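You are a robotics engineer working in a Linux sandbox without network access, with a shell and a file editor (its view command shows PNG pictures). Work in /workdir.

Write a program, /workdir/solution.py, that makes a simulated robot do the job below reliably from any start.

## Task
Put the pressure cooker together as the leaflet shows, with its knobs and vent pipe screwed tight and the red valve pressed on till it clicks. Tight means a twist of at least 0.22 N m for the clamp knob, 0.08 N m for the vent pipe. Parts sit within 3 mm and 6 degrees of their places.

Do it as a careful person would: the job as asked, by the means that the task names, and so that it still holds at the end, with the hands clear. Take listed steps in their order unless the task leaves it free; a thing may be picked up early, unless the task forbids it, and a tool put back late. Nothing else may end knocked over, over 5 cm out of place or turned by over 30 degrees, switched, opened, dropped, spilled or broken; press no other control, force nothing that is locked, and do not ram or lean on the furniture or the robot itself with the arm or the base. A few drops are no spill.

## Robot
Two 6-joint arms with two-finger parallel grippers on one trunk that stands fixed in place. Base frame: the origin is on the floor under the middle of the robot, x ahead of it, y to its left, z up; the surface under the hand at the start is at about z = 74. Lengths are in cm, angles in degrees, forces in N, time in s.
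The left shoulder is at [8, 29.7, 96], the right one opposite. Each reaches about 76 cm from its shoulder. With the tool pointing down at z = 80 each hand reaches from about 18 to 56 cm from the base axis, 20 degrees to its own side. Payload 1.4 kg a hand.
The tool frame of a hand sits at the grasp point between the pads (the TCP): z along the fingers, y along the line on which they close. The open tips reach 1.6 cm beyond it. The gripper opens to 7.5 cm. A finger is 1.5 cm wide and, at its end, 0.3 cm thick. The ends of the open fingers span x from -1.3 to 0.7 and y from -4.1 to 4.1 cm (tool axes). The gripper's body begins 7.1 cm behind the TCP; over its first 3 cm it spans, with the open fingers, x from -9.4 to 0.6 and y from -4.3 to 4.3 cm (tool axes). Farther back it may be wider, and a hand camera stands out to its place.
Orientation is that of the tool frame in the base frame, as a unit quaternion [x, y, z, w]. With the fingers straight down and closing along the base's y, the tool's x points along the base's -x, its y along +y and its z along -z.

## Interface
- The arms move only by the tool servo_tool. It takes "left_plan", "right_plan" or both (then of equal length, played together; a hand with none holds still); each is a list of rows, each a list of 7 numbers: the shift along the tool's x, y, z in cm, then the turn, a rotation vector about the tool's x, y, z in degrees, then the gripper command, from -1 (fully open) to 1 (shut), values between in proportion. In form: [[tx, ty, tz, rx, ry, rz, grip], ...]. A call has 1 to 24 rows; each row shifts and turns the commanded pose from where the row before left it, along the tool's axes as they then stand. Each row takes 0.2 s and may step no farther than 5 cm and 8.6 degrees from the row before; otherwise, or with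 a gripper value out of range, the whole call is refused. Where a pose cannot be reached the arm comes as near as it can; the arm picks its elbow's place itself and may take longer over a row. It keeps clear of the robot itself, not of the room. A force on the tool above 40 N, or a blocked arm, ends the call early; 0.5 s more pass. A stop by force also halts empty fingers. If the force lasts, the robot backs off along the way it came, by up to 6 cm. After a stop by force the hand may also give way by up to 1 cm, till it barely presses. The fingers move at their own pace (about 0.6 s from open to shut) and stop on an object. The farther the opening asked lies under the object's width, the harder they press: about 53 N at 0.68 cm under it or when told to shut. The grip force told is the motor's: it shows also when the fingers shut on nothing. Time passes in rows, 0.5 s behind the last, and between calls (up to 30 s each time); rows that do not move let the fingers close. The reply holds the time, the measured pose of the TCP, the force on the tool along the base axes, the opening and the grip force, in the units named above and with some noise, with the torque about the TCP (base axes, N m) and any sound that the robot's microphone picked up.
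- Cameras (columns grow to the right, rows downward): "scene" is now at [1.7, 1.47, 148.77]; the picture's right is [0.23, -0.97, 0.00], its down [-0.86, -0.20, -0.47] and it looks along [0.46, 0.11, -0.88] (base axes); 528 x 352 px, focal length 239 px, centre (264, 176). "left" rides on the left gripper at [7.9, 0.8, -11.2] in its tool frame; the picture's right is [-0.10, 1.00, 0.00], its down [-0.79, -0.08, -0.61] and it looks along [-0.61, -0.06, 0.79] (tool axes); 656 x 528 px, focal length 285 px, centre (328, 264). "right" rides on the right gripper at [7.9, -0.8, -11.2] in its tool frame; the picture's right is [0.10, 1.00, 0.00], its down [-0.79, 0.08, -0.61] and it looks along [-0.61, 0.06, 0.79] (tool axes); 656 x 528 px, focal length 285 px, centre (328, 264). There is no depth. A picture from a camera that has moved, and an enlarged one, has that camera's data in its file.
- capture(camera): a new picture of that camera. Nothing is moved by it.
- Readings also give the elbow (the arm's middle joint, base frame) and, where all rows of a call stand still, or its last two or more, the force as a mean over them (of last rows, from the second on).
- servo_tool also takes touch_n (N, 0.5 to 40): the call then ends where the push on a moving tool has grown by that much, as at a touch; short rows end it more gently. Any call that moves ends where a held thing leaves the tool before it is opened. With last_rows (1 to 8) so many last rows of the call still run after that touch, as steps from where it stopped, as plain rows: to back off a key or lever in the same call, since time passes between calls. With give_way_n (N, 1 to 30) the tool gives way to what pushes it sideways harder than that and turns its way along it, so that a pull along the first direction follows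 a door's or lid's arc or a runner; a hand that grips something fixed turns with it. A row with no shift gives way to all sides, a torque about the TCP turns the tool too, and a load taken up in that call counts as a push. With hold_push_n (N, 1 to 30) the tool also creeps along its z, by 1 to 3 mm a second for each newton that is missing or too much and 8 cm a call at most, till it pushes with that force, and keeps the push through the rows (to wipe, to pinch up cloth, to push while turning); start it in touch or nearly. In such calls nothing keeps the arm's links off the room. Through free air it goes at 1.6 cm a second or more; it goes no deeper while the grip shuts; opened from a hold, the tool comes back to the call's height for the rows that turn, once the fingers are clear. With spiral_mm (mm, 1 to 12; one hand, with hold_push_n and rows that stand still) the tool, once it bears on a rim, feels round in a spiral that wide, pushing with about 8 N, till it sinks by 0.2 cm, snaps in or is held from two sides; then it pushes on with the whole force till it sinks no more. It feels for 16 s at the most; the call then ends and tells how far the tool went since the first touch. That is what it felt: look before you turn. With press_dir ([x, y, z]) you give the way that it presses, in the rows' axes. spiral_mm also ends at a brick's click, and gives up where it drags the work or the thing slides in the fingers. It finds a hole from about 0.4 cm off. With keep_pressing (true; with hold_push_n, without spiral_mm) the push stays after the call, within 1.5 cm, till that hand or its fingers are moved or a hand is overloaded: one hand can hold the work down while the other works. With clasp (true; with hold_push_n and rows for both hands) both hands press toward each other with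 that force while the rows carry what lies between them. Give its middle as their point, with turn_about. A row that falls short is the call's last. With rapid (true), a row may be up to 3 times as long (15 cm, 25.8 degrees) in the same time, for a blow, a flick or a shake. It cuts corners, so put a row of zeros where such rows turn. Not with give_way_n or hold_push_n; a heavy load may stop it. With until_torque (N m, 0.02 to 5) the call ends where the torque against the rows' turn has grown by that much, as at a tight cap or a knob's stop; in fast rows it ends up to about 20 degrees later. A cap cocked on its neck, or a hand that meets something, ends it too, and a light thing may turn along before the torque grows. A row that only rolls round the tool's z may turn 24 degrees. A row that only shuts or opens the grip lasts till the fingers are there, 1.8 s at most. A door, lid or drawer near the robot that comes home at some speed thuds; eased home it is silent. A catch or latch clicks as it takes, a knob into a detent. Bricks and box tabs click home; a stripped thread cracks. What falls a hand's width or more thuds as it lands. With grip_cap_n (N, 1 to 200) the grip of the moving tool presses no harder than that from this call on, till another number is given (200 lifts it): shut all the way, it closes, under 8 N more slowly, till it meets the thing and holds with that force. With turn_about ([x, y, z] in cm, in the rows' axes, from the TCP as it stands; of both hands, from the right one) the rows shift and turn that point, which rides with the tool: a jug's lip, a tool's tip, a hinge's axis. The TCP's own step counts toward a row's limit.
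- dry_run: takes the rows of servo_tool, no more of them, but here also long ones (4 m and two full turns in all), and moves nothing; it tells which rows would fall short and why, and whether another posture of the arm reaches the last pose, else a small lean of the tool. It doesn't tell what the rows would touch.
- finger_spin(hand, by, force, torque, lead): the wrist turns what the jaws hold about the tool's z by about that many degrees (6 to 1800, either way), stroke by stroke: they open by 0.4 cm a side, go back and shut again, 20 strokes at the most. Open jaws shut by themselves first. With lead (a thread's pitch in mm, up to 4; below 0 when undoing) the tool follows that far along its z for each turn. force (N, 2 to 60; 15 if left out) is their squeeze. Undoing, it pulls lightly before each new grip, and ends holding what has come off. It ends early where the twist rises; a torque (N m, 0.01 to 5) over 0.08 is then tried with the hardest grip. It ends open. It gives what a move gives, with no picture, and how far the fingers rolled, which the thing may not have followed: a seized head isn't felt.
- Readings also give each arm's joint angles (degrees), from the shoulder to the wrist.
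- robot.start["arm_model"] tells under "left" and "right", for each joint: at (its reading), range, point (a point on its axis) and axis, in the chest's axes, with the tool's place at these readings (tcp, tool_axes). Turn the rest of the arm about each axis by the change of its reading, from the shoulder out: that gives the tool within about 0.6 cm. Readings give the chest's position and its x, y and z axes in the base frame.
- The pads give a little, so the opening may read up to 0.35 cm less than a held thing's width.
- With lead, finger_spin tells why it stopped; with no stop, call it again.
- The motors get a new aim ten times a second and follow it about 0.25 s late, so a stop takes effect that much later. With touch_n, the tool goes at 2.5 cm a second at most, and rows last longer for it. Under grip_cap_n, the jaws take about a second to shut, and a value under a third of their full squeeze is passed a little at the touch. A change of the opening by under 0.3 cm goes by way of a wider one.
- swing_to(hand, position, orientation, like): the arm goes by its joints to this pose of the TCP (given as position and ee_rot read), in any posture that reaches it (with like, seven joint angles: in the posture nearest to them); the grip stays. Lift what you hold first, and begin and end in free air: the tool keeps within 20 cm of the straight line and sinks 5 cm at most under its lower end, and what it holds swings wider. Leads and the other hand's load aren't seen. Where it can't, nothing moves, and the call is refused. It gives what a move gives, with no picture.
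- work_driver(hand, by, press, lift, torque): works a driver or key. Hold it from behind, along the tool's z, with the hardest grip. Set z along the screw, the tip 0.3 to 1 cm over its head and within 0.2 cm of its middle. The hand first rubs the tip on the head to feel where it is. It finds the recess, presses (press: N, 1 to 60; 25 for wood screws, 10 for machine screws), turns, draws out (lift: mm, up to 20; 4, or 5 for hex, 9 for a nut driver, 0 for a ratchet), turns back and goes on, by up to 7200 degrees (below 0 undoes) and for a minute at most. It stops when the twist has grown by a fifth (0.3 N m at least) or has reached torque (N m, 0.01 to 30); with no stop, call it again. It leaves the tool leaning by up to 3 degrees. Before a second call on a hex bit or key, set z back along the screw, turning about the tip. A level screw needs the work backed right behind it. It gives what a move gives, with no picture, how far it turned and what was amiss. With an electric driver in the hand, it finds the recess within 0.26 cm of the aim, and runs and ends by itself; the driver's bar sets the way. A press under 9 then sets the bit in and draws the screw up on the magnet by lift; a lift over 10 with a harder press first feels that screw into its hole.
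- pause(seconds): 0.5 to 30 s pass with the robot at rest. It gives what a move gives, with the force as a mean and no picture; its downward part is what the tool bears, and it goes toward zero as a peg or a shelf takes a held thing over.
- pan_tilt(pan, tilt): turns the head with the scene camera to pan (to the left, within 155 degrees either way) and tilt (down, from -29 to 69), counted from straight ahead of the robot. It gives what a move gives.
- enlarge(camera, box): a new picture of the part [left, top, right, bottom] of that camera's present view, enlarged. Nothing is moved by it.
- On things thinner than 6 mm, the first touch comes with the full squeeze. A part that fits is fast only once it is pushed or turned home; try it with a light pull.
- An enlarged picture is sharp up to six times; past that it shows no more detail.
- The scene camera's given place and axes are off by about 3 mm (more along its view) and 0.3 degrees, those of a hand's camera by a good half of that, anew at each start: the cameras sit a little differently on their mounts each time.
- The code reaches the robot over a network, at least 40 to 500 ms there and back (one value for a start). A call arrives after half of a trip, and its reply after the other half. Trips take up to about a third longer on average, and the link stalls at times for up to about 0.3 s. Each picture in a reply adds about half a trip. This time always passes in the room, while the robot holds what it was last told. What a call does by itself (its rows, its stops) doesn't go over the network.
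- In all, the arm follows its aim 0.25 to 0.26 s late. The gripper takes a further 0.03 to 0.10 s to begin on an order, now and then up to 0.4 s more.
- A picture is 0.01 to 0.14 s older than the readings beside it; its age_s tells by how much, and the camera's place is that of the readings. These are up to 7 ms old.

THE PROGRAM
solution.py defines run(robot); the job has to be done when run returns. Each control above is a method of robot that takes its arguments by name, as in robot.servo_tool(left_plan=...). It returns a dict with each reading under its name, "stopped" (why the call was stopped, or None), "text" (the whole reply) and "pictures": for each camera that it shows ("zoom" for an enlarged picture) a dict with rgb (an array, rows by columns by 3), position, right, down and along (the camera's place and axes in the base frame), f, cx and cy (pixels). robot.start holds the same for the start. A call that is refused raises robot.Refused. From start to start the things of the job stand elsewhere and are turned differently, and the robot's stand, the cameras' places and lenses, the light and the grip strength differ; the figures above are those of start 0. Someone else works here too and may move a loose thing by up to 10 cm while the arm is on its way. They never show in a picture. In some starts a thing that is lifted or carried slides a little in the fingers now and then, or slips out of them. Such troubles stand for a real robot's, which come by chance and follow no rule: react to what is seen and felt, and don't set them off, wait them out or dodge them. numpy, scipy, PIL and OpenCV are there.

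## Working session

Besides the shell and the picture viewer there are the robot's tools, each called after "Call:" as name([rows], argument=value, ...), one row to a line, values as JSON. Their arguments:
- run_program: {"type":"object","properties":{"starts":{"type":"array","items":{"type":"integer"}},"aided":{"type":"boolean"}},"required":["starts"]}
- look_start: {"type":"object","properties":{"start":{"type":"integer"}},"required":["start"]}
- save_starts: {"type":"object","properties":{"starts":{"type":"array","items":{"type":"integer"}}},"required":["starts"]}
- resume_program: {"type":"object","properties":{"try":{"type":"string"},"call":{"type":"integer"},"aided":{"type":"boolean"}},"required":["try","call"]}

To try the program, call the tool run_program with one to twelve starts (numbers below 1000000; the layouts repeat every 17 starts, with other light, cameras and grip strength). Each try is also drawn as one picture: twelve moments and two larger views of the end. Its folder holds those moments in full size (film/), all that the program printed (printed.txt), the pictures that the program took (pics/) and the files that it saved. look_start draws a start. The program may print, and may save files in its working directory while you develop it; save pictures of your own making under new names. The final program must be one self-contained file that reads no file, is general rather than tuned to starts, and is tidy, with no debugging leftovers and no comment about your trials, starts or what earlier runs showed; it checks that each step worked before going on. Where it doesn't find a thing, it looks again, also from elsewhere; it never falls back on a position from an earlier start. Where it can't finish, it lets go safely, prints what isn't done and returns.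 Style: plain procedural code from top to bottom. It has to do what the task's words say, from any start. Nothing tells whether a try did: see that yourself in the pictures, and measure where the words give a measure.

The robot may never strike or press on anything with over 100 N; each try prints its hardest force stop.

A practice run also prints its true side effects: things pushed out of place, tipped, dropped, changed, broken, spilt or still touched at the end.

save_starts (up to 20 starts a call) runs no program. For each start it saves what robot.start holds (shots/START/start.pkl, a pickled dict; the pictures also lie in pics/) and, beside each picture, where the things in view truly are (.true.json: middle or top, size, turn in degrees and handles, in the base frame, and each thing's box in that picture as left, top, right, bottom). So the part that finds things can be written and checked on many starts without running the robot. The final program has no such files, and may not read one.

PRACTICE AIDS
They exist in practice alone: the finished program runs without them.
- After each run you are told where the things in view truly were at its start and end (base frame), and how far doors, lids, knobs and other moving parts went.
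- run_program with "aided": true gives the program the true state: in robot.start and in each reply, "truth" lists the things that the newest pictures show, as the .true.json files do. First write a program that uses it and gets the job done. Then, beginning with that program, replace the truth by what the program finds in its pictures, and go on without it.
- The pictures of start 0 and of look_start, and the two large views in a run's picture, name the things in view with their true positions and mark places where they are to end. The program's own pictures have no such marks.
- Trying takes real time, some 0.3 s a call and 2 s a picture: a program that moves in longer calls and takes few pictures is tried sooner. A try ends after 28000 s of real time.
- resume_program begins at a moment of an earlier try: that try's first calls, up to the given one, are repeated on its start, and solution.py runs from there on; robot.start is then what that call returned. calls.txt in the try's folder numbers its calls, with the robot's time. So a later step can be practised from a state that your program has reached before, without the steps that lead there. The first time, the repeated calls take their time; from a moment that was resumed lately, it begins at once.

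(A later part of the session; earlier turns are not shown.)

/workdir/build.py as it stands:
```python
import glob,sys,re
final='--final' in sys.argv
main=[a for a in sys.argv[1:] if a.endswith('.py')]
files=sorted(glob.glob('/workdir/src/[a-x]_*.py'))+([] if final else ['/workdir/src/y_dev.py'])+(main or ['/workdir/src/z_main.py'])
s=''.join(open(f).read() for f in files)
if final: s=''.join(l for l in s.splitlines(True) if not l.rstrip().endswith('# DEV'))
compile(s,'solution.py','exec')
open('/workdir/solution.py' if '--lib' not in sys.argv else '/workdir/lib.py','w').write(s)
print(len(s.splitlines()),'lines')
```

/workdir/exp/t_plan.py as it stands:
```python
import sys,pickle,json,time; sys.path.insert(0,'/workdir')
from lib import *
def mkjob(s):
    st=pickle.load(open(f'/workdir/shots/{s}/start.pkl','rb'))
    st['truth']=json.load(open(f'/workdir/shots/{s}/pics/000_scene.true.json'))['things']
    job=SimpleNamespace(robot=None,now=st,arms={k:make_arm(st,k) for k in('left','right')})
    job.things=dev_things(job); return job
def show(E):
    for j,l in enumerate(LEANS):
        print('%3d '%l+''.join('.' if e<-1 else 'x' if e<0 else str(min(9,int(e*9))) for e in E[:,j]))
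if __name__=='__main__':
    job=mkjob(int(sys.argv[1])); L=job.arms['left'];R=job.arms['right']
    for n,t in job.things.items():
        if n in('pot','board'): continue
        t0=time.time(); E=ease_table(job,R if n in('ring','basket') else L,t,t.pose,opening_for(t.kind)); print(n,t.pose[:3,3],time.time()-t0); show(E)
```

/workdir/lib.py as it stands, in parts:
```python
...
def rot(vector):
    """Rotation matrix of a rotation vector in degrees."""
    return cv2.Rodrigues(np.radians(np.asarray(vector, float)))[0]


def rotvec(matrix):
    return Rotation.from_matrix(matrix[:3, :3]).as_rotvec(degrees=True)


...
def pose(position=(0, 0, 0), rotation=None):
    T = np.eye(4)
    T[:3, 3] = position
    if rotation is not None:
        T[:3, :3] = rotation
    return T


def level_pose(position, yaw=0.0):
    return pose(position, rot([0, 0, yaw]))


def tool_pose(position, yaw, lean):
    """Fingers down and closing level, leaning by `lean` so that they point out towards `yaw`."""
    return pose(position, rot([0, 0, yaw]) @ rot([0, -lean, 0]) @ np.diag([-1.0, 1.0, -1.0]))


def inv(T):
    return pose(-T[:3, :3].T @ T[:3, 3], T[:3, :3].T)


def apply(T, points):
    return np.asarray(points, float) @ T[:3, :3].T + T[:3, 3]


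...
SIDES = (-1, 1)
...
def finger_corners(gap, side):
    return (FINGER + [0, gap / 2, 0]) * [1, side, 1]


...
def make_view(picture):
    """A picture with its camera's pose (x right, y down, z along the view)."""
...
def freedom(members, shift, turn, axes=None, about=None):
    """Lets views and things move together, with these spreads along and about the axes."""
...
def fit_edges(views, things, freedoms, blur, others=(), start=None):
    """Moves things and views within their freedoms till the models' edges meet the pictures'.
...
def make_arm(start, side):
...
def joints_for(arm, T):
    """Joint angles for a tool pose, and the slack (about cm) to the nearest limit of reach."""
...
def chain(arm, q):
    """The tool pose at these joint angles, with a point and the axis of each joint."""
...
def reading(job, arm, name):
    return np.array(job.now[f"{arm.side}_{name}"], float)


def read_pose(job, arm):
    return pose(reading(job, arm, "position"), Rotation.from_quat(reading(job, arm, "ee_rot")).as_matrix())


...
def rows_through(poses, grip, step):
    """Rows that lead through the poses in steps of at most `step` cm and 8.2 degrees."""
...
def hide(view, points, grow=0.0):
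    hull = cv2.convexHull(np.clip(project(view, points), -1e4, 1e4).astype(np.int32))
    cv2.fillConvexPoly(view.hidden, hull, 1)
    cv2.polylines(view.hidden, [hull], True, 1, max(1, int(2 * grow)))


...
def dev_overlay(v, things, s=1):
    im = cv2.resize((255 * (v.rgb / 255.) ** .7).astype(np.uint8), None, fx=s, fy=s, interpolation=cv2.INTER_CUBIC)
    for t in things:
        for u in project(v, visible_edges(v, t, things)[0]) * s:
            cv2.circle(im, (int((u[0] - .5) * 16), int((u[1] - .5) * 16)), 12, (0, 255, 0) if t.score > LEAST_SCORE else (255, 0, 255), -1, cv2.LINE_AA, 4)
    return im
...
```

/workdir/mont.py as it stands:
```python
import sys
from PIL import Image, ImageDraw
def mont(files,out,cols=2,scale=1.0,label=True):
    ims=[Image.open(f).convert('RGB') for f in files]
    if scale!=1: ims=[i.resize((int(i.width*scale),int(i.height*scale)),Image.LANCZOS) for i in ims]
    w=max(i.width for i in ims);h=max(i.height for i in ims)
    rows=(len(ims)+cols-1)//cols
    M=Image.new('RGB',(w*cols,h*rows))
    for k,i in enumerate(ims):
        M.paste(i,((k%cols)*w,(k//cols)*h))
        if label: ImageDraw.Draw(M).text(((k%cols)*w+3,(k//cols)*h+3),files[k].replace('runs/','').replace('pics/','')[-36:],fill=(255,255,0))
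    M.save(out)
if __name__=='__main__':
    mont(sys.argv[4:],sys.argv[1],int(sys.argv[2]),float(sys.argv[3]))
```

View /workdir/runs/008_start4/film.png

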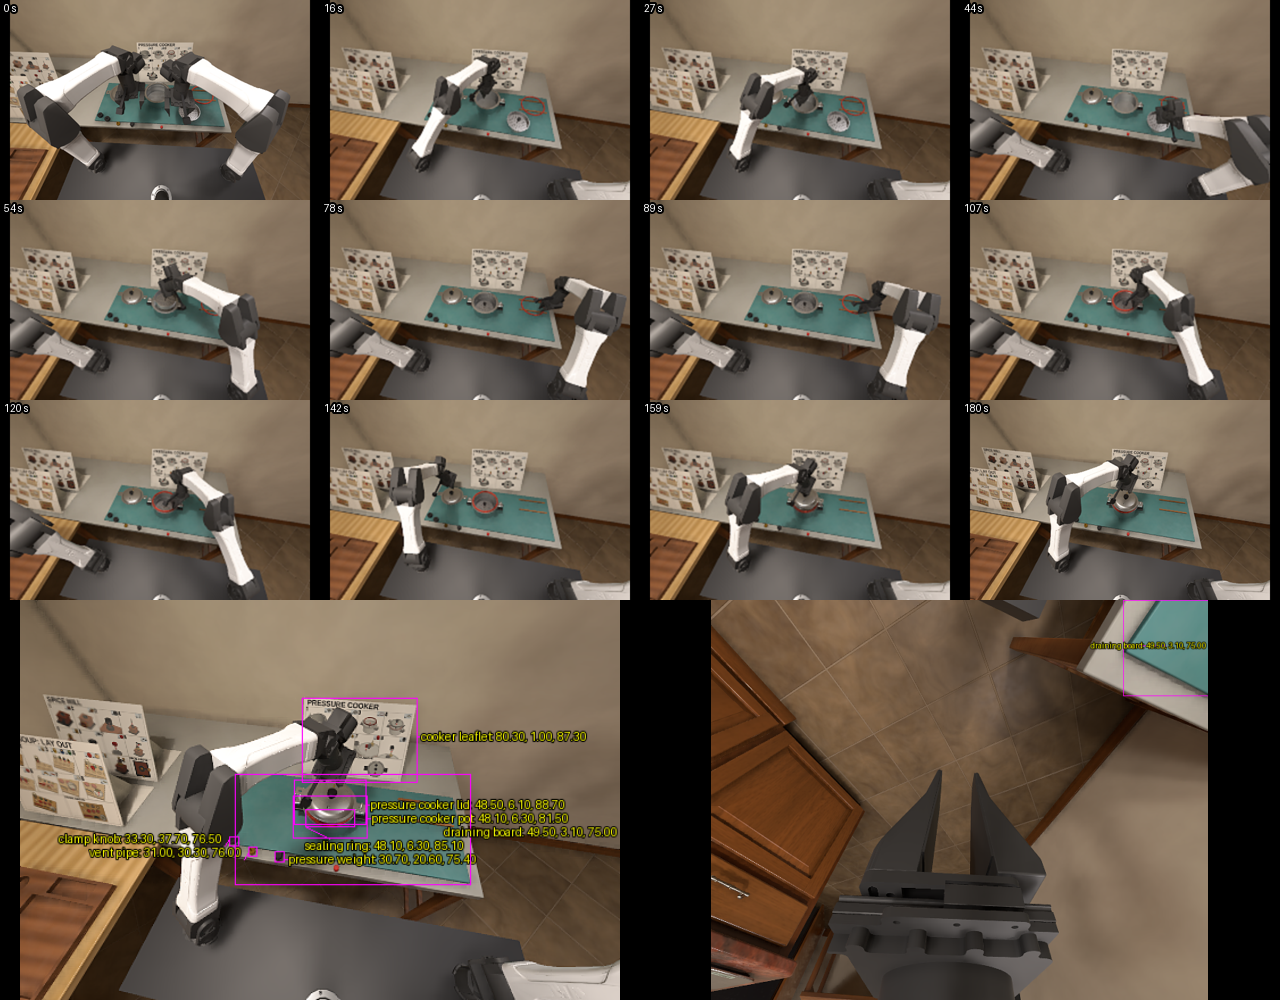

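```bash
cd /workdir && python3 mont.py /tmp/m.png 3 0.8 runs/008_start2/looks/00{65,69,73}_right.jpg runs/008_start4/looks/00{60,64,66}_right.jpg runs/008_start4/looks/01{04,09}_right.jpg runs/008_start4/looks/0128_left.jpg
```

```text
(no output)
```

View /tmp/m.png

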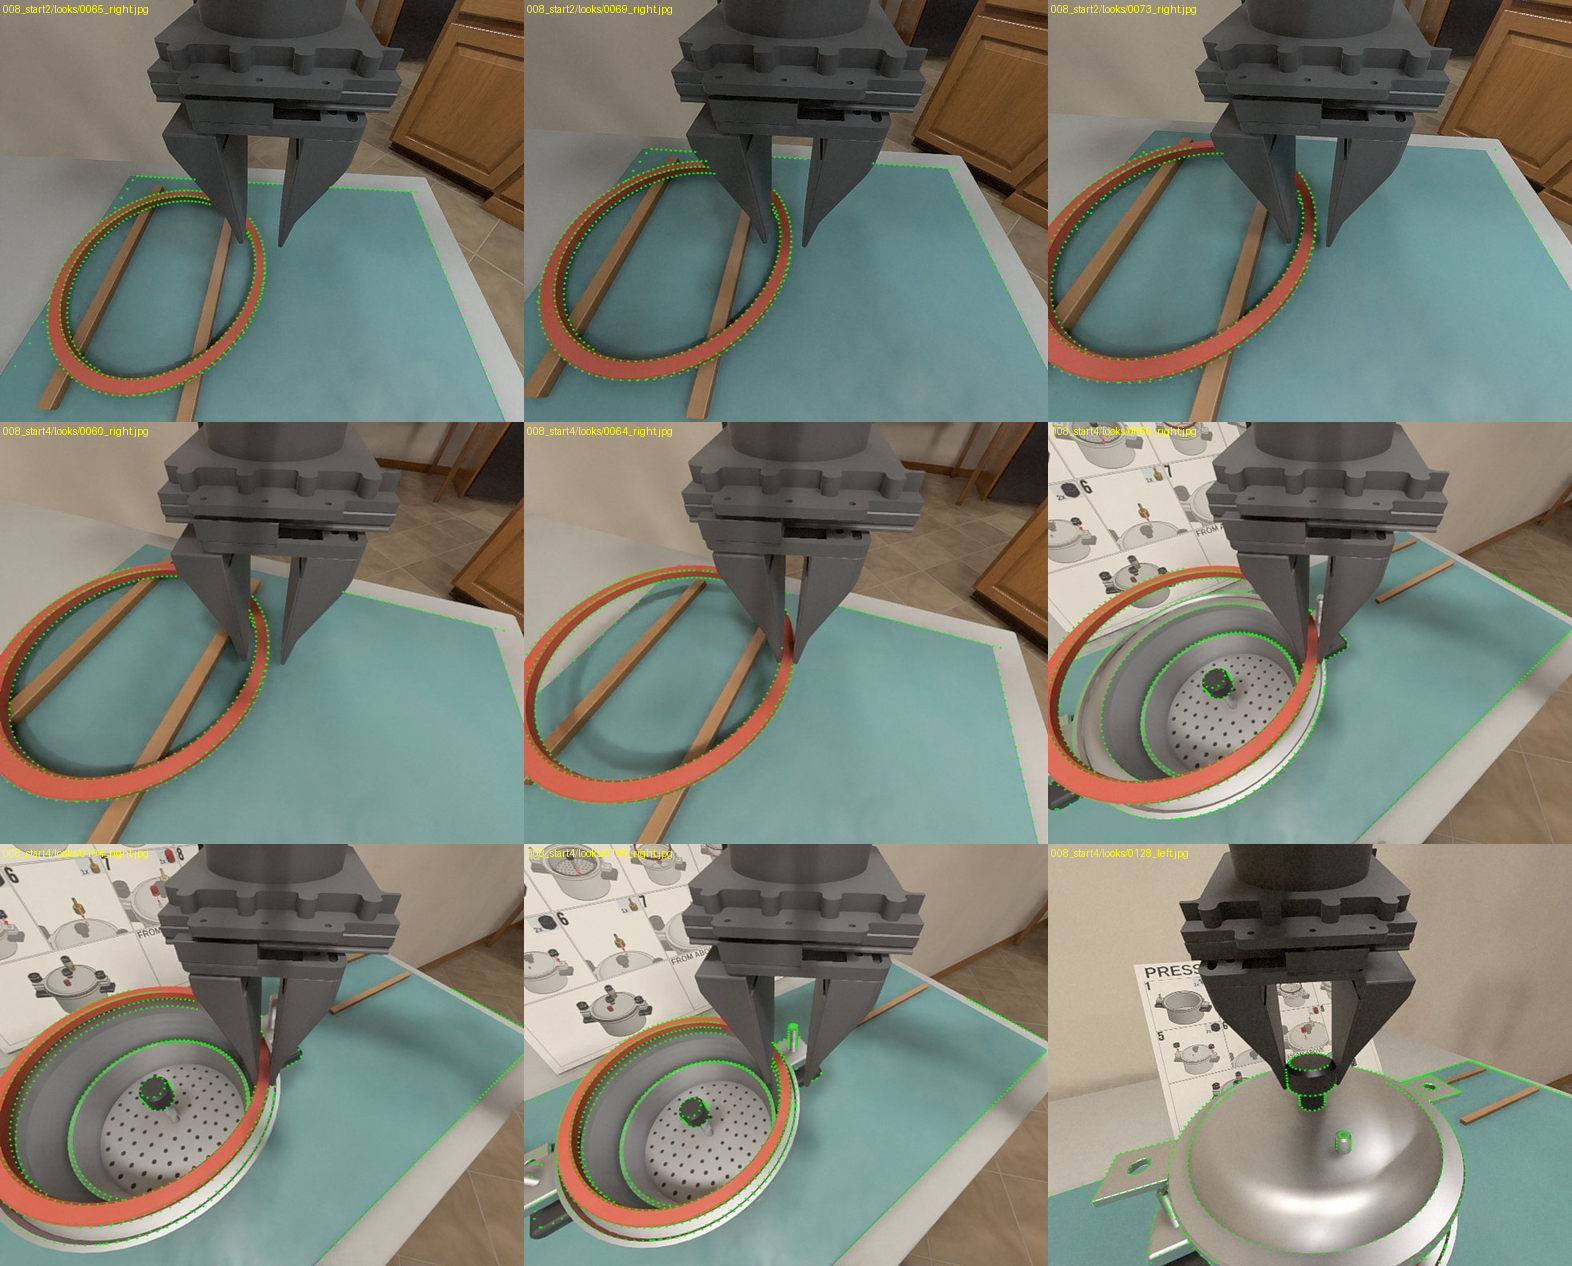

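```bash
cd /workdir && cat > exp/m2.py <<'EOF'


def run(robot):
    job = SimpleNamespace(robot=robot, now=robot.start, arms={s: make_arm(robot.start, s) for s in ("left", "right")})
    L, R = job.arms["left"], job.arms["right"]
    job.things = {}
    log = []
    cmd = read_pose(job, L)
    def go(T, n=None, **o):
        nonlocal cmd
        rows = rows_through([cmd, T], -1, 3 if n is None else n)
        job.now = robot.servo_tool(left_plan=rows, **o); cmd = T
        log.append((joints_for(L, cmd)[0], joints_for(L, read_pose(job, L))[0], reading(job, L, "joint angles"), reading(job, L, "wrist_force"), reading(job, L, "wrist_torque"), job.now['time_s']))
    go(tool_pose([50, 10, 97], -25, 35))
    q0 = joints_for(L, cmd)[0]
    step = np.array([.1, .1, .1, .2, .2, .2])
    for k in list(range(0, 10)) + list(range(10, -10, -1)) + list(range(-10, 6)):
        go(chain(L, q0 + k * step)[0])
    for k in (0, 0, 30, 30, 0, 0, -30, -30, 0, 0):
        go(chain(L, q0 + k * step)[0])
    job.now = robot.pause(seconds=5); go(cmd)
    for k in (30, 0, -30, 0):
        go(chain(L, q0 + k * step)[0], 0.3)
    print(robot.dry_run(left_plan=[[0, 0, 0.1, 0, 0, 0, -1]])['text'])
    print(job.now['text'])
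    pickle.dump(log, open('log.pkl', 'wb'))
EOF
python3 build.py exp/m2.py; ls runs/008_start2/pics | head -8
```

```text
1079 lines
000_left.json
000_left.png
000_right.json
000_right.png
000_scene.json
000_scene.png
005_scene.json
005_scene.png
```

Call:
run_program(starts=[4,2,9], aided=true)

```text
start 4: the program ran to its end; ended at 77 s after 64 calls; force stops 0; side effects: none; picture: runs/009_start4/film.png
truly, at the start (base frame, cm): pressure cooker pot middle [51.5, 5.1, 81.5], turned -90.0 degrees; steamer basket middle [40.5, -16.9, 79.1], turned -90.0 degrees; sealing ring middle [57.0, -28.9, 76.4], turned -90.0 degrees; pressure cooker lid middle [56.0, 33.6, 77.9], turned -90.0 degrees; pressure weight middle [30.7, 20.6, 75.4], turned -55.0 degrees; clamp knob middle [35.8, 43.3, 76.5], turned -54.0 degrees; clamp knob middle [33.3, 37.7, 76.5], turned -52.0 degrees; vent pipe middle [31.0, 30.3, 76.0], turned -118.0 degrees; safety valve middle [30.1, 1.2, 75.0], turned -110.0 degrees; draining board middle [49.5, 3.1, 75.0], turned -90.0 degrees
truly, at the end (base frame, cm): pressure cooker pot middle [51.5, 5.1, 81.5], turned -90.0 degrees; steamer basket middle [40.5, -16.9, 79.1], turned -90.0 degrees; sealing ring middle [57.0, -28.9, 76.4], turned -90.0 degrees; pressure cooker lid middle [56.0, 33.6, 77.9], turned -90.0 degrees; pressure weight middle [30.7, 20.6, 75.4], turned -55.0 degrees; clamp knob middle [35.8, 43.3, 76.5], turned -54.0 degrees; clamp knob middle [33.3, 37.7, 76.5], turned -52.0 degrees; vent pipe middle [31.0, 30.3, 76.0], turned -118.0 degrees; safety valve middle [30.1, 1.2, 75.0], turned -110.0 degrees; draining board middle [49.5, 3.1, 75.0], turned -90.0 degrees; cooker leaflet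 middle [80.3, 1.0, 87.3], turned -87.0 degrees
every row is in reach
time_s: 77.2
left_position: [50.11, 10.06, 97.09]
left_ee_rot: [0.203, 0.931, -0.065, 0.296]
left_wrist_force: [2.1, -0.2, 0.4]
left_wrist_torque: [0.0, 0.0, 0.02]
left_finger_gap: 7.5
left_grasp_force: 0.0
left_joint angles: [24.3, 24.4, 0.0, 81.1, 39.2, 89.8, -0.3]
left_elbow: [17.8, 24.71, 120.0]
right_position: [26.73, -5.54, 101.25]
right_ee_rot: [-0.003, 1.0, 0.004, 0.0]
right_wrist_force: [-0.6, -0.1, 0.3]
right_wrist_torque: [-0.02, 0.01, 0.03]
right_finger_gap: 7.5
right_grasp_force: 0.0
right_joint angles: [44.1, 17.7, 0.0, 76.7, 85.2, 89.6, 43.8]
right_elbow: [13.2, -23.0, 121.11]
left joints allow a turn about the tool's z of: [120.0, -120.0]
chest position: [0.0, 0.01, 96.0]
chest axes: [[1.0, 0.0, 0.0], [0.0, 1.0, 0.0], [0.0, 0.0, 1.0]]
head pan, tilt: [2.8, 56.8]

start 2: the program ran to its end; ended at 75 s after 64 calls; force stops 0; side effects: none; picture: runs/009_start2/film.png
truly, at the start (base frame, cm): pressure cooker pot middle [55.0, 1.6, 81.5], turned -90.0 degrees; steamer basket middle [44.0, -20.4, 79.1], turned -90.0 degrees; sealing ring middle [60.5, -32.4, 76.4], turned -90.0 degrees; pressure cooker lid middle [59.5, 30.1, 77.9], turned -90.0 degrees; pressure weight middle [38.3, 36.4, 76.6], turned -122.0 degrees; clamp knob middle [40.0, 43.3, 76.5], turned 18.0 degrees; clamp knob middle [36.3, 21.4, 76.5], turned 50.0 degrees; vent pipe middle [39.4, 15.5, 77.2], turned -22.0 degrees; safety valve middle [37.5, 11.6, 76.1], turned 140.0 degrees; draining board middle [53.0, -0.4, 75.0], turned -90.0 degrees
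truly, at the end (base frame, cm): pressure cooker pot middle [55.0, 1.6, 81.5], turned -90.0 degrees; steamer basket middle [44.0, -20.4, 79.1], turned -90.0 degrees; sealing ring middle [60.5, -32.4, 76.4], turned -90.0 degrees; pressure cooker lid middle [59.5, 30.1, 77.9], turned -90.0 degrees; pressure weight middle [38.3, 36.4, 76.6], turned -122.0 degrees; clamp knob middle [40.0, 43.3, 76.5], turned 18.0 degrees; clamp knob middle [36.3, 21.4, 76.5], turned 50.0 degrees; vent pipe middle [39.4, 15.5, 77.2], turned -22.0 degrees; safety valve middle [37.5, 11.6, 76.1], turned 140.0 degrees; draining board middle [53.0, -0.4, 75.0], turned -90.0 degrees; cooker leaflet middle [84.2, -4.5, 87.3], turned -90.0 degrees
every row is in reach
time_s: 74.9
left_position: [50.15, 10.05, 97.08]
left_ee_rot: [0.202, 0.93, -0.064, 0.299]
left_wrist_force: [-0.4, 0.2, 0.9]
left_wrist_torque: [-0.01, 0.0, 0.03]
left_finger_gap: 7.49
left_grasp_force: 0.1
left_joint angles: [24.4, 24.2, 0.0, 81.6, 38.6, 90.0, -0.2]
left_elbow: [17.7, 24.7, 120.09]
right_position: [26.05, -8.5, 101.15]
right_ee_rot: [-0.002, 1.0, -0.001, 0.001]
right_wrist_force: [0.5, -0.8, -0.9]
right_wrist_torque: [0.0, -0.03, 0.01]
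right_finger_gap: 7.49
right_grasp_force: 0.1
right_joint angles: [41.4, 12.1, 0.0, 83.9, 83.9, 90.2, 41.2]
right_elbow: [11.69, -25.01, 121.81]
left joints allow a turn about the tool's z of: [120.0, -120.0]
chest position: [-0.0, -0.01, 95.99]
chest axes: [[1.0, 0.0, 0.0], [0.0, 1.0, 0.0], [0.0, 0.0, 1.0]]
head pan, tilt: [3.2, 58.8]

start 9: the program ran to its end; ended at 85 s after 64 calls; force stops 0; side effects: none; picture: runs/009_start9/film.png
truly, at the start (base frame, cm): pressure cooker pot middle [55.0, 1.6, 81.5], turned -90.0 degrees; steamer basket middle [44.0, -20.4, 79.1], turned -90.0 degrees; sealing ring middle [60.5, -32.4, 76.4], turned -90.0 degrees; pressure cooker lid middle [59.5, 30.1, 77.9], turned -90.0 degrees; pressure weight middle [37.6, 13.2, 76.6], turned 57.0 degrees; clamp knob middle [34.8, 27.4, 75.5], turned -12.0 degrees; clamp knob middle [42.5, 30.6, 76.5], turned -90.0 degrees; vent pipe middle [39.5, 45.0, 76.0], turned 77.0 degrees; safety valve middle [33.8, -3.8, 75.0], turned -147.0 degrees; draining board middle [53.0, -0.4, 75.0], turned -90.0 degrees
truly, at the end (base frame, cm): pressure cooker pot middle [55.0, 1.6, 81.5], turned -90.0 degrees; steamer basket middle [44.0, -20.4, 79.1], turned -90.0 degrees; sealing ring middle [60.5, -32.4, 76.4], turned -90.0 degrees; pressure cooker lid middle [59.5, 30.1, 77.9], turned -90.0 degrees; pressure weight middle [37.6, 13.2, 76.6], turned 57.0 degrees; clamp knob middle [34.8, 27.4, 75.5], turned -12.0 degrees; clamp knob middle [42.5, 30.6, 76.5], turned -90.0 degrees; vent pipe middle [39.5, 45.0, 76.0], turned 77.0 degrees; safety valve middle [33.8, -3.8, 75.0], turned -147.0 degrees; draining board middle [53.0, -0.4, 75.0], turned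 -90.0 degrees; cooker leaflet middle [83.7, -2.3, 87.3], turned -92.0 degrees
every row is in reach
time_s: 84.4
left_position: [50.01, 9.93, 97.06]
left_ee_rot: [0.204, 0.931, -0.065, 0.296]
left_wrist_force: [-2.4, 0.4, -1.4]
left_wrist_torque: [-0.03, -0.03, -0.01]
left_finger_gap: 7.5
left_grasp_force: 0.1
left_joint angles: [24.5, 24.3, 0.0, 81.3, 39.1, 89.9, -0.1]
left_elbow: [17.7, 24.71, 120.11]
right_position: [25.48, -9.93, 101.18]
right_ee_rot: [-0.002, 1.0, 0.005, 0.002]
right_wrist_force: [0.0, 0.5, -0.7]
right_wrist_torque: [-0.01, 0.0, 0.0]
right_finger_gap: 7.5
right_grasp_force: 0.1
right_joint angles: [39.9, 8.6, 0.0, 88.0, 82.9, 89.7, 39.7]
right_elbow: [10.59, -26.22, 122.1]
left joints allow a turn about the tool's z of: [120.0, -120.0]
chest position: [0.02, -0.01, 96.01]
chest axes: [[1.0, 0.0, 0.0], [0.0, 1.0, 0.0], [0.0, 0.0, 1.0]]
head pan, tilt: [6.2, 59.6]
```

```bash
cd /workdir && cat > exp/p2.py <<'EOF'
import pickle,numpy as np,cv2
np.set_printoptions(precision=2,suppress=True,linewidth=200)
Ls=[pickle.load(open(f'/workdir/runs/009_start{s}/log.pkl','rb')) for s in (4,2,9)]
im=np.full((6*150,1300,3),255,np.uint8)
for L,c in zip(Ls,[(255,0,0),(0,150,0),(0,0,255)]):
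    C=np.array([l[0] for l in L]);Q=np.array([l[1] for l in L])
    for j in range(6):
        e=(C-Q)[:,j]
        pts=np.c_[20+np.arange(len(e))*20,150*j+75-e*(120 if j<3 else 80)].astype(np.int32)
        cv2.polylines(im,[pts],False,c,1,cv2.LINE_AA); cv2.line(im,(0,150*j+75),(1300,150*j+75),(180,180,180))
        for p in pts: cv2.circle(im,tuple(map(int,p)),2,c,-1)
    print('err up',(C-Q)[6:12].mean(0),'down',(C-Q)[22:32].mean(0),'up',(C-Q)[42:47].mean(0))
    print((C-Q)[47:])
cv2.imwrite('/tmp/m.png',im)
EOF
python3 exp/p2.py
```

```text
err up [ 0.07  0.2  -0.23  0.31  0.31  0.2 ] down [-0.07 -0.09 -0.12  0.   -0.21 -0.08] up [-0.09  0.26 -0.27  0.34  0.08  0.18]
[[-0.02 -0.03 -0.35  0.09 -0.14  0.1 ]
 [ 0.01  0.07 -0.55  0.3  -0.14  0.01]
 [ 0.03  0.11  0.03  0.56  0.05  0.58]
 [ 0.05  0.11  0.02  0.56  0.17  0.57]
 [ 0.02 -0.45  0.27 -0.5  -0.01 -0.  ]
 [-0.02 -0.44  0.28 -0.51 -0.13  0.  ]
 [ 0.04  0.18 -0.32 -0.13 -0.22 -0.15]
 [ 0.02  0.16 -0.23 -0.2  -0.23 -0.16]
 [-0.09  0.71 -1.09  0.94  0.1   0.38]
 [-0.11  0.75 -1.2   1.03 -0.06  0.28]
 [-0.13  0.74 -1.21  1.04 -0.07  0.27]
 [-0.1   0.47 -0.55  0.62  0.05  0.21]
 [ 0.08  0.14 -0.5   0.1  -0.23  0.11]
 [-0.2  -0.18 -0.17 -0.06 -0.46 -0.37]
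 [-0.1   0.09 -0.03  0.24  0.12  0.26]]
err up [ 0.05  0.29 -0.34  0.45  0.13  0.12] down [-0.05 -0.21  0.1  -0.21 -0.24 -0.08] up [ 0.02 -0.07 -0.02  0.25  0.14  0.19]
[[ 0.07 -0.4   0.02 -0.3  -0.12 -0.03]
 [ 0.08 -0.4   0.05 -0.32 -0.11 -0.02]
 [ 0.03 -0.16  0.15 -0.17  0.24  0.28]
 [ 0.   -0.16  0.09 -0.21  0.21  0.26]
 [-0.25 -0.56  0.43 -0.62 -0.39 -0.15]
 [-0.2  -0.55  0.38 -0.48 -0.34 -0.11]
 [-0.15 -0.03 -0.52 -0.09 -0.63 -0.34]
 [-0.18  0.01 -0.58  0.01 -0.8  -0.44]
 [ 0.18  0.21 -0.1   0.59  0.4   0.19]
 [ 0.17  0.23 -0.14  0.63  0.43  0.29]
 [ 0.16  0.24 -0.22  0.7   0.43  0.28]
 [-0.13  0.07  0.19  0.26  0.1  -0.09]
 [-0.03 -0.06 -0.28 -0.05 -0.38 -0.19]
 [-0.02 -0.19  0.18 -0.3  -0.17  0.05]
 [-0.03  0.29 -0.49  0.83  0.36  0.34]]
err up [ 0.06  0.12 -0.27  0.28  0.23  0.45] down [-0.05 -0.2   0.04 -0.21 -0.26 -0.25] up [ 0.03  0.07 -0.06  0.11  0.1   0.26]
[[-0.03 -0.38  0.38 -0.54 -0.19 -0.25]
 [-0.02 -0.41  0.45 -0.57 -0.19 -0.25]
 [ 0.08  0.17 -0.19  0.44  0.2   0.24]
 [ 0.08  0.2  -0.23  0.45  0.19  0.23]
 [-0.08 -0.02 -0.26 -0.37 -0.24 -0.29]
 [-0.07 -0.05 -0.2  -0.41 -0.24 -0.28]
 [-0.06 -0.3   0.32 -0.44 -0.36 -0.27]
 [-0.06 -0.3   0.39 -0.51 -0.36 -0.27]
 [ 0.03  0.09  0.08  0.12  0.2   0.37]
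 [ 0.02  0.1   0.04  0.15  0.19  0.36]
 [ 0.01 -0.02  0.23 -0.03  0.16  0.35]
 [-0.04  0.12  0.05  0.37  0.18  0.23]
 [-0.01 -0.27  0.16 -0.34 -0.02 -0.17]
 [-0.12 -0.33  0.23 -0.42 -0.43 -0.3 ]
 [ 0.11  0.16 -0.21  0.33  0.21  0.33]]
```

View /tmp/m.png

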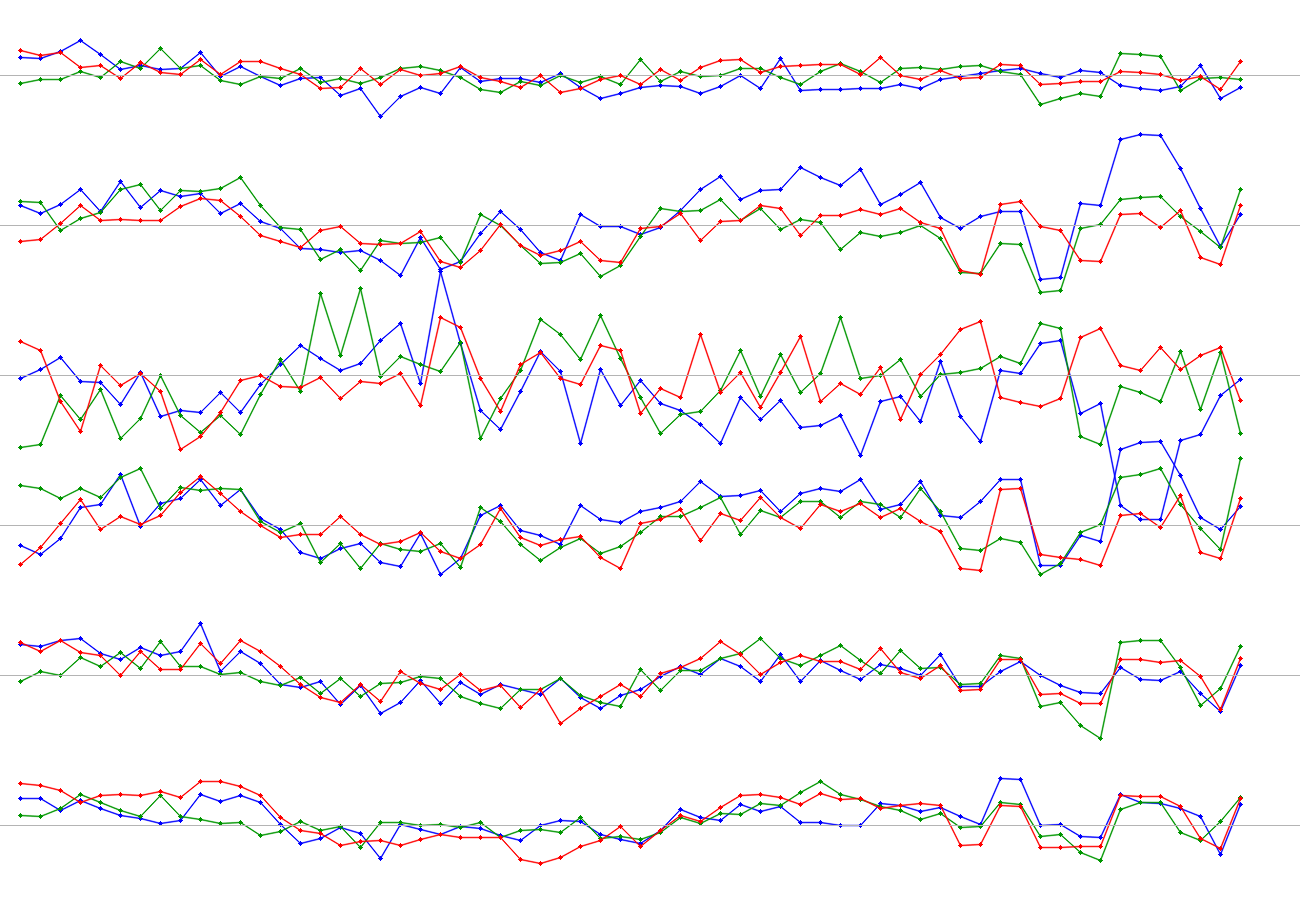

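```bash
cd /workdir && cat > exp/p2.py <<'EOF'
from t_plan import *
job=mkjob(4); A=job.arms['left']
Ls=[pickle.load(open(f'/workdir/runs/009_start{s}/log.pkl','rb')) for s in (4,2,9)]
im=np.full((6*150,1300,3),255,np.uint8)
for L,c in zip(Ls,[(255,0,0),(0,150,0),(0,0,255)]):
    C=[chain(A,l[0])[0] for l in L];Q=[chain(A,l[1])[0] for l in L]
    R=rot([0,0,-25])
    E=np.array([np.r_[(q[:3,3]-k[:3,3])@R,rotvec(q@inv(k))@R] for k,q in zip(C,Q)])
    for j in range(6):
        e=E[:,j]
        pts=np.c_[20+np.arange(len(e))*20,150*j+75-e*(200 if j<3 else 80)].astype(np.int32)
        cv2.polylines(im,[pts],False,c,1,cv2.LINE_AA); cv2.line(im,(0,150*j+75),(1300,150*j+75),(180,180,180))
        for p in pts: cv2.circle(im,tuple(map(int,p)),2,c,-1)
    print('std',E.std(0),'diff std',np.diff(E[:46],axis=0).std(0))
    print('step',(C[2][:3,3]-C[1][:3,3])@R)
    print(np.array([l[2] for l in L])[20:32,[0,1,3,4,5,6]].T)
cv2.imwrite('/tmp/m.png',im)
EOF
cd exp; python3 p2.py
```

```text
std [0.09 0.07 0.15 0.14 0.37 0.23] diff std [0.08 0.06 0.11 0.15 0.23 0.14]
step [-0.12  0.04 -0.18]
[[24.2 24.3 24.5 24.5 24.6 24.7 24.8 24.9 25.  25.  25.1 25.3]
 [24.7 24.8 24.7 24.3 24.1 24.1 24.1 24.2 23.6 23.7 23.5 23.6]
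 [81.2 80.3 80.7 81.4 81.2 80.9 80.6 80.5 81.1 80.2 80.6 80.1]
 [39.8 39.9 39.6 38.7 38.6 38.6 38.4 38.4 37.6 37.8 37.5 37.3]
 [89.4 89.4 89.7 89.7 90.  90.3 90.3 90.7 90.8 90.8 91.2 91.5]
 [-0.8 -0.6 -0.3 -0.2 -0.1  0.1  0.5  0.7  0.9  0.9  1.1  1.3]]
std [0.1  0.05 0.15 0.13 0.39 0.25] diff std [0.08 0.04 0.1  0.13 0.17 0.14]
step [-0.12  0.04 -0.18]
[[24.3 24.4 24.5 24.5 24.5 24.7 24.8 25.  25.  25.1 25.2 25.5]
 [24.7 24.6 24.6 24.2 24.3 24.2 24.3 24.2 24.1 24.1 24.  23.7]
 [81.2 81.1 81.  81.4 80.9 80.8 80.2 80.3 80.3 79.9 80.  80.1]
 [39.9 39.7 39.5 38.7 38.8 38.8 38.8 38.4 38.2 38.1 38.  37.7]
 [89.4 89.6 89.7 89.8 89.8 90.2 90.5 90.8 90.8 90.8 91.1 91.7]
 [-0.7 -0.6 -0.3  0.   0.   0.2  0.4  0.6  1.   0.9  1.1  1.2]]
std [0.08 0.03 0.12 0.1  0.31 0.31] diff std [0.07 0.03 0.1  0.17 0.17 0.12]
step [-0.12  0.04 -0.18]
[[24.2 24.4 24.5 24.5 24.6 24.6 24.8 24.9 25.  25.1 25.2 25.3]
 [24.6 24.8 24.7 24.6 24.2 24.2 24.2 24.  24.1 24.  23.8 23.5]
 [81.5 80.7 80.6 80.9 81.1 80.7 80.5 80.6 80.3 80.1 80.1 80.4]
 [39.7 39.7 39.6 39.3 38.6 38.7 38.6 38.3 38.3 38.2 38.1 37.4]
 [89.3 89.4 89.8 89.8 90.  90.  90.4 90.3 90.7 91.  91.2 91.4]
 [-0.9 -0.7 -0.5 -0.2 -0.1 -0.1  0.   0.3  0.6  0.9  1.2  1.3]]
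```

View /tmp/m.png

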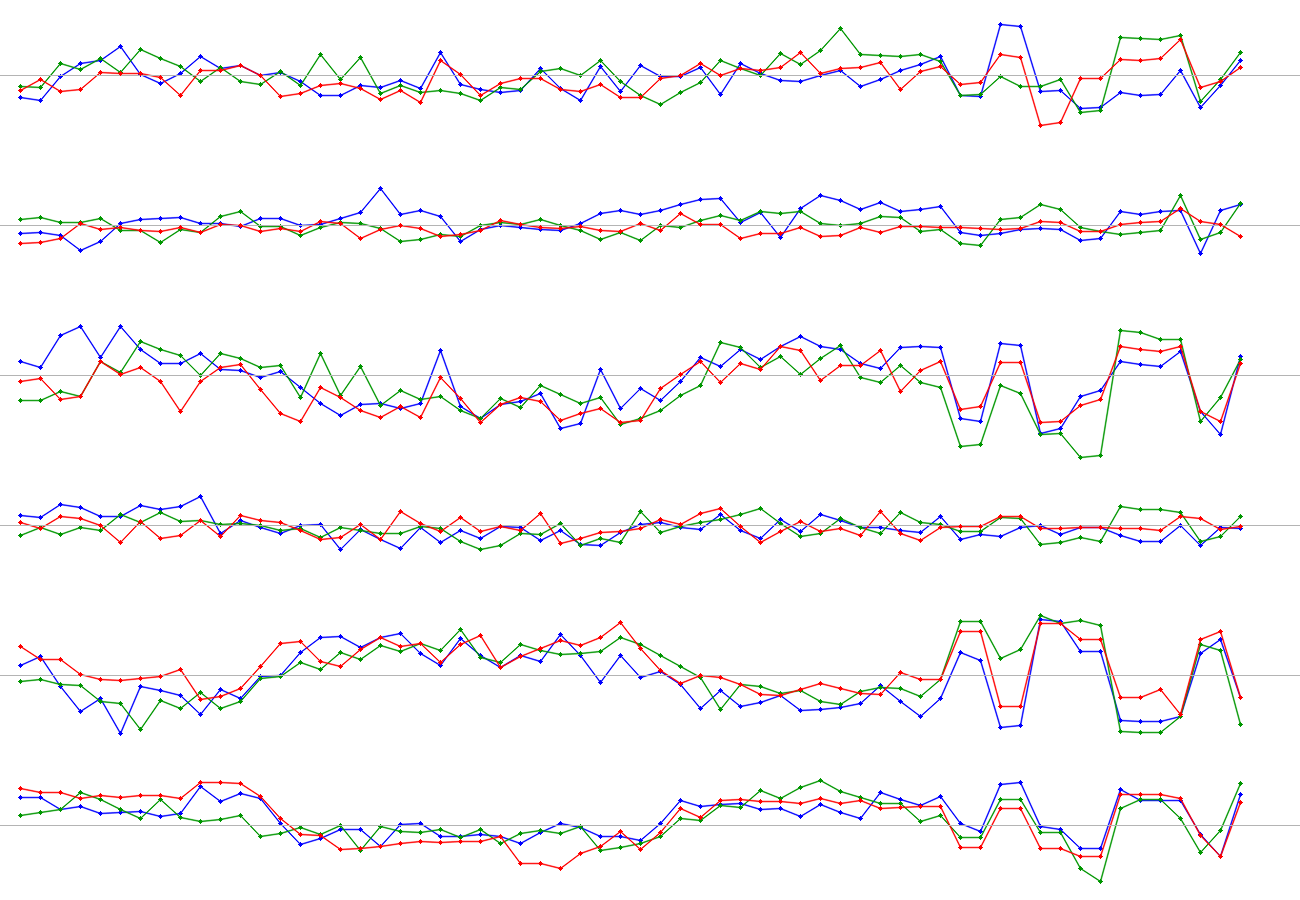

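```bash
cd /workdir && cat runs/008_start2/pics/065_right.json; cat > exp/p3.py <<'EOF'
from t_plan import *
from PIL import Image
import glob
def load(f):
    d=json.load(open(f.replace('.png','.json'))); d['rgb']=np.array(Image.open(f).convert('RGB')); return d
def truefit(job,arm,pic,gap,things,n=14):
    v=make_view(pic); tool=v.pose@inv(arm.camera); P0=v.pose.copy()
    body = [(x, y, z) for x in (-9.4, 0.7) for y in (-6.5, 6.5) for z in (-5.7, -11)]
    for corners in [body] + [finger_corners(gap, side) for side in SIDES]: hide(v, apply(tool, corners), 2)
    res=[]; rs=np.random.RandomState(0)
    for k in range(n):
        v.pose=P0.copy(); f=freedom([v],[.7]*3,[2.5]*3,about=tool[:3,3])
        m,c=fit_edges([v],things,[f],(10,7,5,3.5,2.5,1.8,1.3,1),start=rs.randn(6)*.6*(k>0))
        T=v.pose@inv(arm.camera); res.append((m,T[:3,3]-tool[:3,3],rotvec(T@inv(tool)),v.pose.copy(),[round(t.score,2) for t in things if t.seen]))
    res.sort(key=lambda r:-r[0]); v.pose=res[0][3]
    return v,tool,res
if __name__=='__main__':
  for s,idx in ((2,(19,23,27,65,69,73)),(4,(19,22,26,52,56,60))):
    job=mkjob(s); A=job.arms['right']; T=job.things
    T['pot'].pose=level_pose([48.5,6.2,75.2]) if s==2 else level_pose([48.1,6.3,75.2],-1)
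    for i in idx:
        things=[T['ring'],T['board'],T['pot']]+([T['basket']] if i<40 else [])
        v,tool,res=truefit(job,A,load(f'/workdir/runs/008_start{s}/pics/{i:03d}_right.png'),2.2 if i>40 else 3.6,things)
        print(s,i,joints_for(A,tool)[0].round(),[round(r[0]) for r in res[:8]],res[0][1],res[0][2],res[0][4])
        cv2.imwrite(f'/tmp/f{s}_{i}.jpg',dev_overlay(v,things)[::-1,::-1,::-1])
EOF
cd exp; python3 p3.py; cd ..; python3 mont.py /tmp/m.png 2 1 /tmp/f2_65.jpg /tmp/f2_73.jpg
```

```text
{"position": [38.04, -3.38, 87.22], "right": [-0.664, 0.7443, -0.0723], "down": [0.069, 0.1573, 0.9851], "along": [0.7446, 0.6492, -0.1557], "f": 284.9, "cx": 328.0, "cy": 264.0, "age_s": 0.048}Traceback (most recent call last):
  File "/workdir/exp/p3.py", line 23, in <module>
    v,tool,res=truefit(job,A,load(f'/workdir/runs/008_start{s}/pics/{i:03d}_right.png'),2.2 if i>40 else 3.6,things)
                             ~~~~^^^^^^^^^^^^^^^^^^^^^^^^^^^^^^^^^^^^^^^^^^^^^^^^^^^^^^
  File "/workdir/exp/p3.py", line 5, in load
    d=json.load(open(f.replace('.png','.json'))); d['rgb']=np.array(Image.open(f).convert('RGB')); return d
                ~~~~^^^^^^^^^^^^^^^^^^^^^^^^^^^
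FileNotFoundError: [Errno 2] No such file or directory: '/workdir/runs/008_start2/pics/019_right.json'
Traceback (most recent call last):
  File "/workdir/mont.py", line 14, in <module>
    mont(sys.argv[4:],sys.argv[1],int(sys.argv[2]),float(sys.argv[3]))
    ~~~~^^^^^^^^^^^^^^^^^^^^^^^^^^^^^^^^^^^^^^^^^^^^^^^^^^^^^^^^^^^^^^
  File "/workdir/mont.py", line 4, in mont
    ims=[Image.open(f).convert('RGB') for f in files]
         ~~~~~~~~~~^^^
FileNotFoundError: [Errno 2] No such file or directory: '/tmp/f2_65.jpg'
```

View /tmp/m.png

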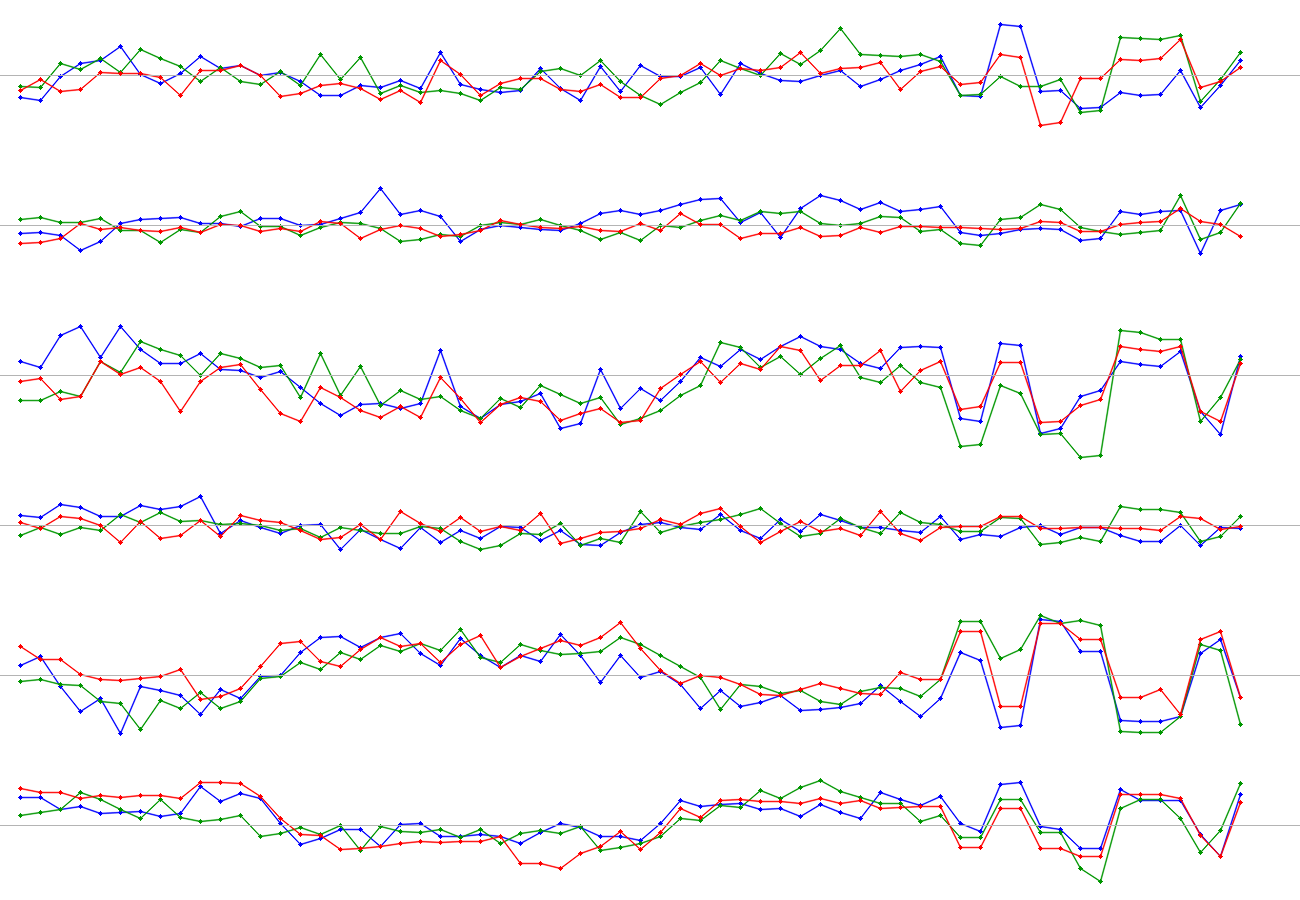

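```bash
cd /workdir && ls runs/008_start2/pics | grep png | tr '\n' ' '; ls runs/008_start2/looks | tr '\n' ' '; head -24 runs/008_start2/calls.txt | cut -c1-150;  ls runs/008_start4/pics | grep png | tr '\n' ' '
```

```text
000_left.png 000_right.png 000_scene.png 005_scene.png 010_left.png 012_left.png 019_left.png 025_right.png 029_right.png 034_right.png 039_right.png 041_right.png 046_right.png 050_right.png 053_right.png 057_right.png 061_right.png 065_right.png 069_right.png 071_right.png 075_right.png 079_right.png 083_right.png 088_right.png 0008_left.jpg 0010_left.jpg 0015_left.jpg 0019_right.jpg 0023_right.jpg 0027_right.jpg 0031_right.jpg 0033_right.jpg 0037_right.jpg 0041_right.jpg 0043_right.jpg 0047_right.jpg 0050_right.jpg 0054_right.jpg 0057_right.jpg 0059_right.jpg 0062_right.jpg 0065_right.jpg 0069_right.jpg 0073_right.jpg 1 3.8 s servo_tool
2 7.7 s servo_tool
3 8.8 s pan_tilt
4 8.9 s capture
5 10.1 s servo_tool
6 15.8 s servo_tool
7 16.9 s servo_tool
8 17.0 s capture
9 18.8 s servo_tool
10 18.9 s capture
11 21.0 s servo_tool
12 24.6 s servo_tool
13 25.4 s servo_tool
14 27.2 s servo_tool
15 27.3 s capture
16 32.5 s servo_tool
17 34.4 s servo_tool
18 38.3 s servo_tool
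19 38.4 s capture
20 40.9 s servo_tool
21 41.8 s servo_tool
22 42.6 s servo_tool
23 42.7 s capture
24 44.7 s servo_tool
000_left.png 000_right.png 000_scene.png 005_scene.png 010_left.png 012_left.png 019_left.png 025_right.png 028_right.png 033_right.png 038_right.png 040_right.png 045_right.png 050_right.png 054_right.png 057_right.png 060_right.png 064_right.png 068_right.png 073_right.png 077_right.png 080_right.png 085_right.png 088_right.png 093_right.png 097_right.png 102_right.png 105_right.png 110_right.png 114_right.png 119_right.png 123_right.png 125_right.png 129_right.png 135_left.png 140_left.png 142_left.png 149_left.png 151_left.png 156_left.png 160_left.png 165_left.png 168_left.png 172_left.png 174_left.png 178_left.png 
```

```bash
cd /workdir/exp && python3 - <<'EOF'
s=open('p3.py').read()
s=s.replace("((2,(19,23,27,65,69,73)),(4,(19,22,26,52,56,60)))","((2,(25,29,34,79,83,88)),(4,(25,28,33,68,73,77)))")
open('p3.py','w').write(s)
EOF
python3 p3.py; cd ..; python3 mont.py /tmp/m.png 2 1 /tmp/f2_79.jpg /tmp/f2_88.jpg
```

```text
2 25 [ 14.   4. 134.  -3.  -1.  -0.] [553, 553, 553, 553, 553, 553, 553, 553] [-0.14  0.3   0.6 ] [ 1.19 -1.3  -0.21] [np.float64(0.84), np.float64(0.87), np.float64(0.75), np.float64(0.77)]
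2 29 [ 14.  11. 136. -10.   0.  -1.] [542, 542, 542, 542, 542, 542, 541, 541] [-0.05  0.19  0.6 ] [ 1.1  -1.31 -0.38] [np.float64(0.83), np.float64(0.87), np.float64(0.72), np.float64(0.69)]
2 34 [ 14.  15. 138. -17.  -0.  -1.] [472, 472, 471, 471, 471, 471, 471, 445] [-0.07  0.14  0.61] [ 1.14 -1.42 -0.46] [np.float64(0.81), np.float64(0.78), np.float64(0.79), np.float64(0.7)]
2 79 [-8. 51. 65. 65.  1. 81.] [298, 297, 297, 297, 297, 297, 297, 296] [-0.08 -0.66 -0.38] [ 0.04 -3.56  0.33] [np.float64(0.8), np.float64(0.74)]
2 83 [-7. 54. 65. 62.  1. 82.] [267, 259, 259, 259, 259, 259, 259, 259] [ 0.02 -0.38 -0.05] [ 0.77 -1.93 -1.01] [np.float64(0.81), np.float64(0.49)]
2 88 [-7. 56. 68. 58.  1. 82.] [190, 190, 183, 183, 183, 183, 182, 182] [-0.02 -0.58 -0.1 ] [ 0.77 -1.9  -0.18] [np.float64(0.79), np.float64(0.11)]
4 25 [ 21.   2. 135.   4.  -1.  -1.] [611, 611, 611, 611, 611, 611, 611, 611] [-0.19 -0.26 -0.65] [-1.54  1.67  0.99] [np.float64(0.82), np.float64(0.84), np.float64(0.81), np.float64(0.71)]
4 28 [ 20.   4. 138.  -4.  -1.  -0.] [578, 578, 577, 577, 577, 577, 577, 577] [-0.13 -0.27 -0.65] [-1.57  1.6   0.95] [np.float64(0.82), np.float64(0.8), np.float64(0.81), np.float64(0.69)]
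4 33 [ 21.   9. 139. -11.  -1.  -0.] [497, 497, 497, 497, 496, 496, 496, 496] [-0.13 -0.22 -0.65] [-1.57  1.59  1.02] [np.float64(0.8), np.float64(0.77), np.float64(0.77), np.float64(0.68)]
4 68 [-7. 46. 80. 53.  0. 70.] [265, 265, 264, 264, 264, 264, 264, 264] [-0.   -0.04 -0.35] [0.6  0.54 2.86] [np.float64(0.78), np.float64(0.61)]
4 73 [-7. 48. 83. 48.  0. 70.] [212, 211, 211, 211, 193, 192, 192, 187] [ 0.02 -0.02 -0.35] [0.99 0.86 3.36] [np.float64(0.77), np.float64(0.66)]
4 77 [-7. 45. 81. 53.  0. 70.] [180, 150, 149, 149, 147, 135, 135, 134] [-0.2   0.46 -1.71] [ 1.76  2.38 -0.4 ] [np.float64(0.53), np.float64(0.77)]
```

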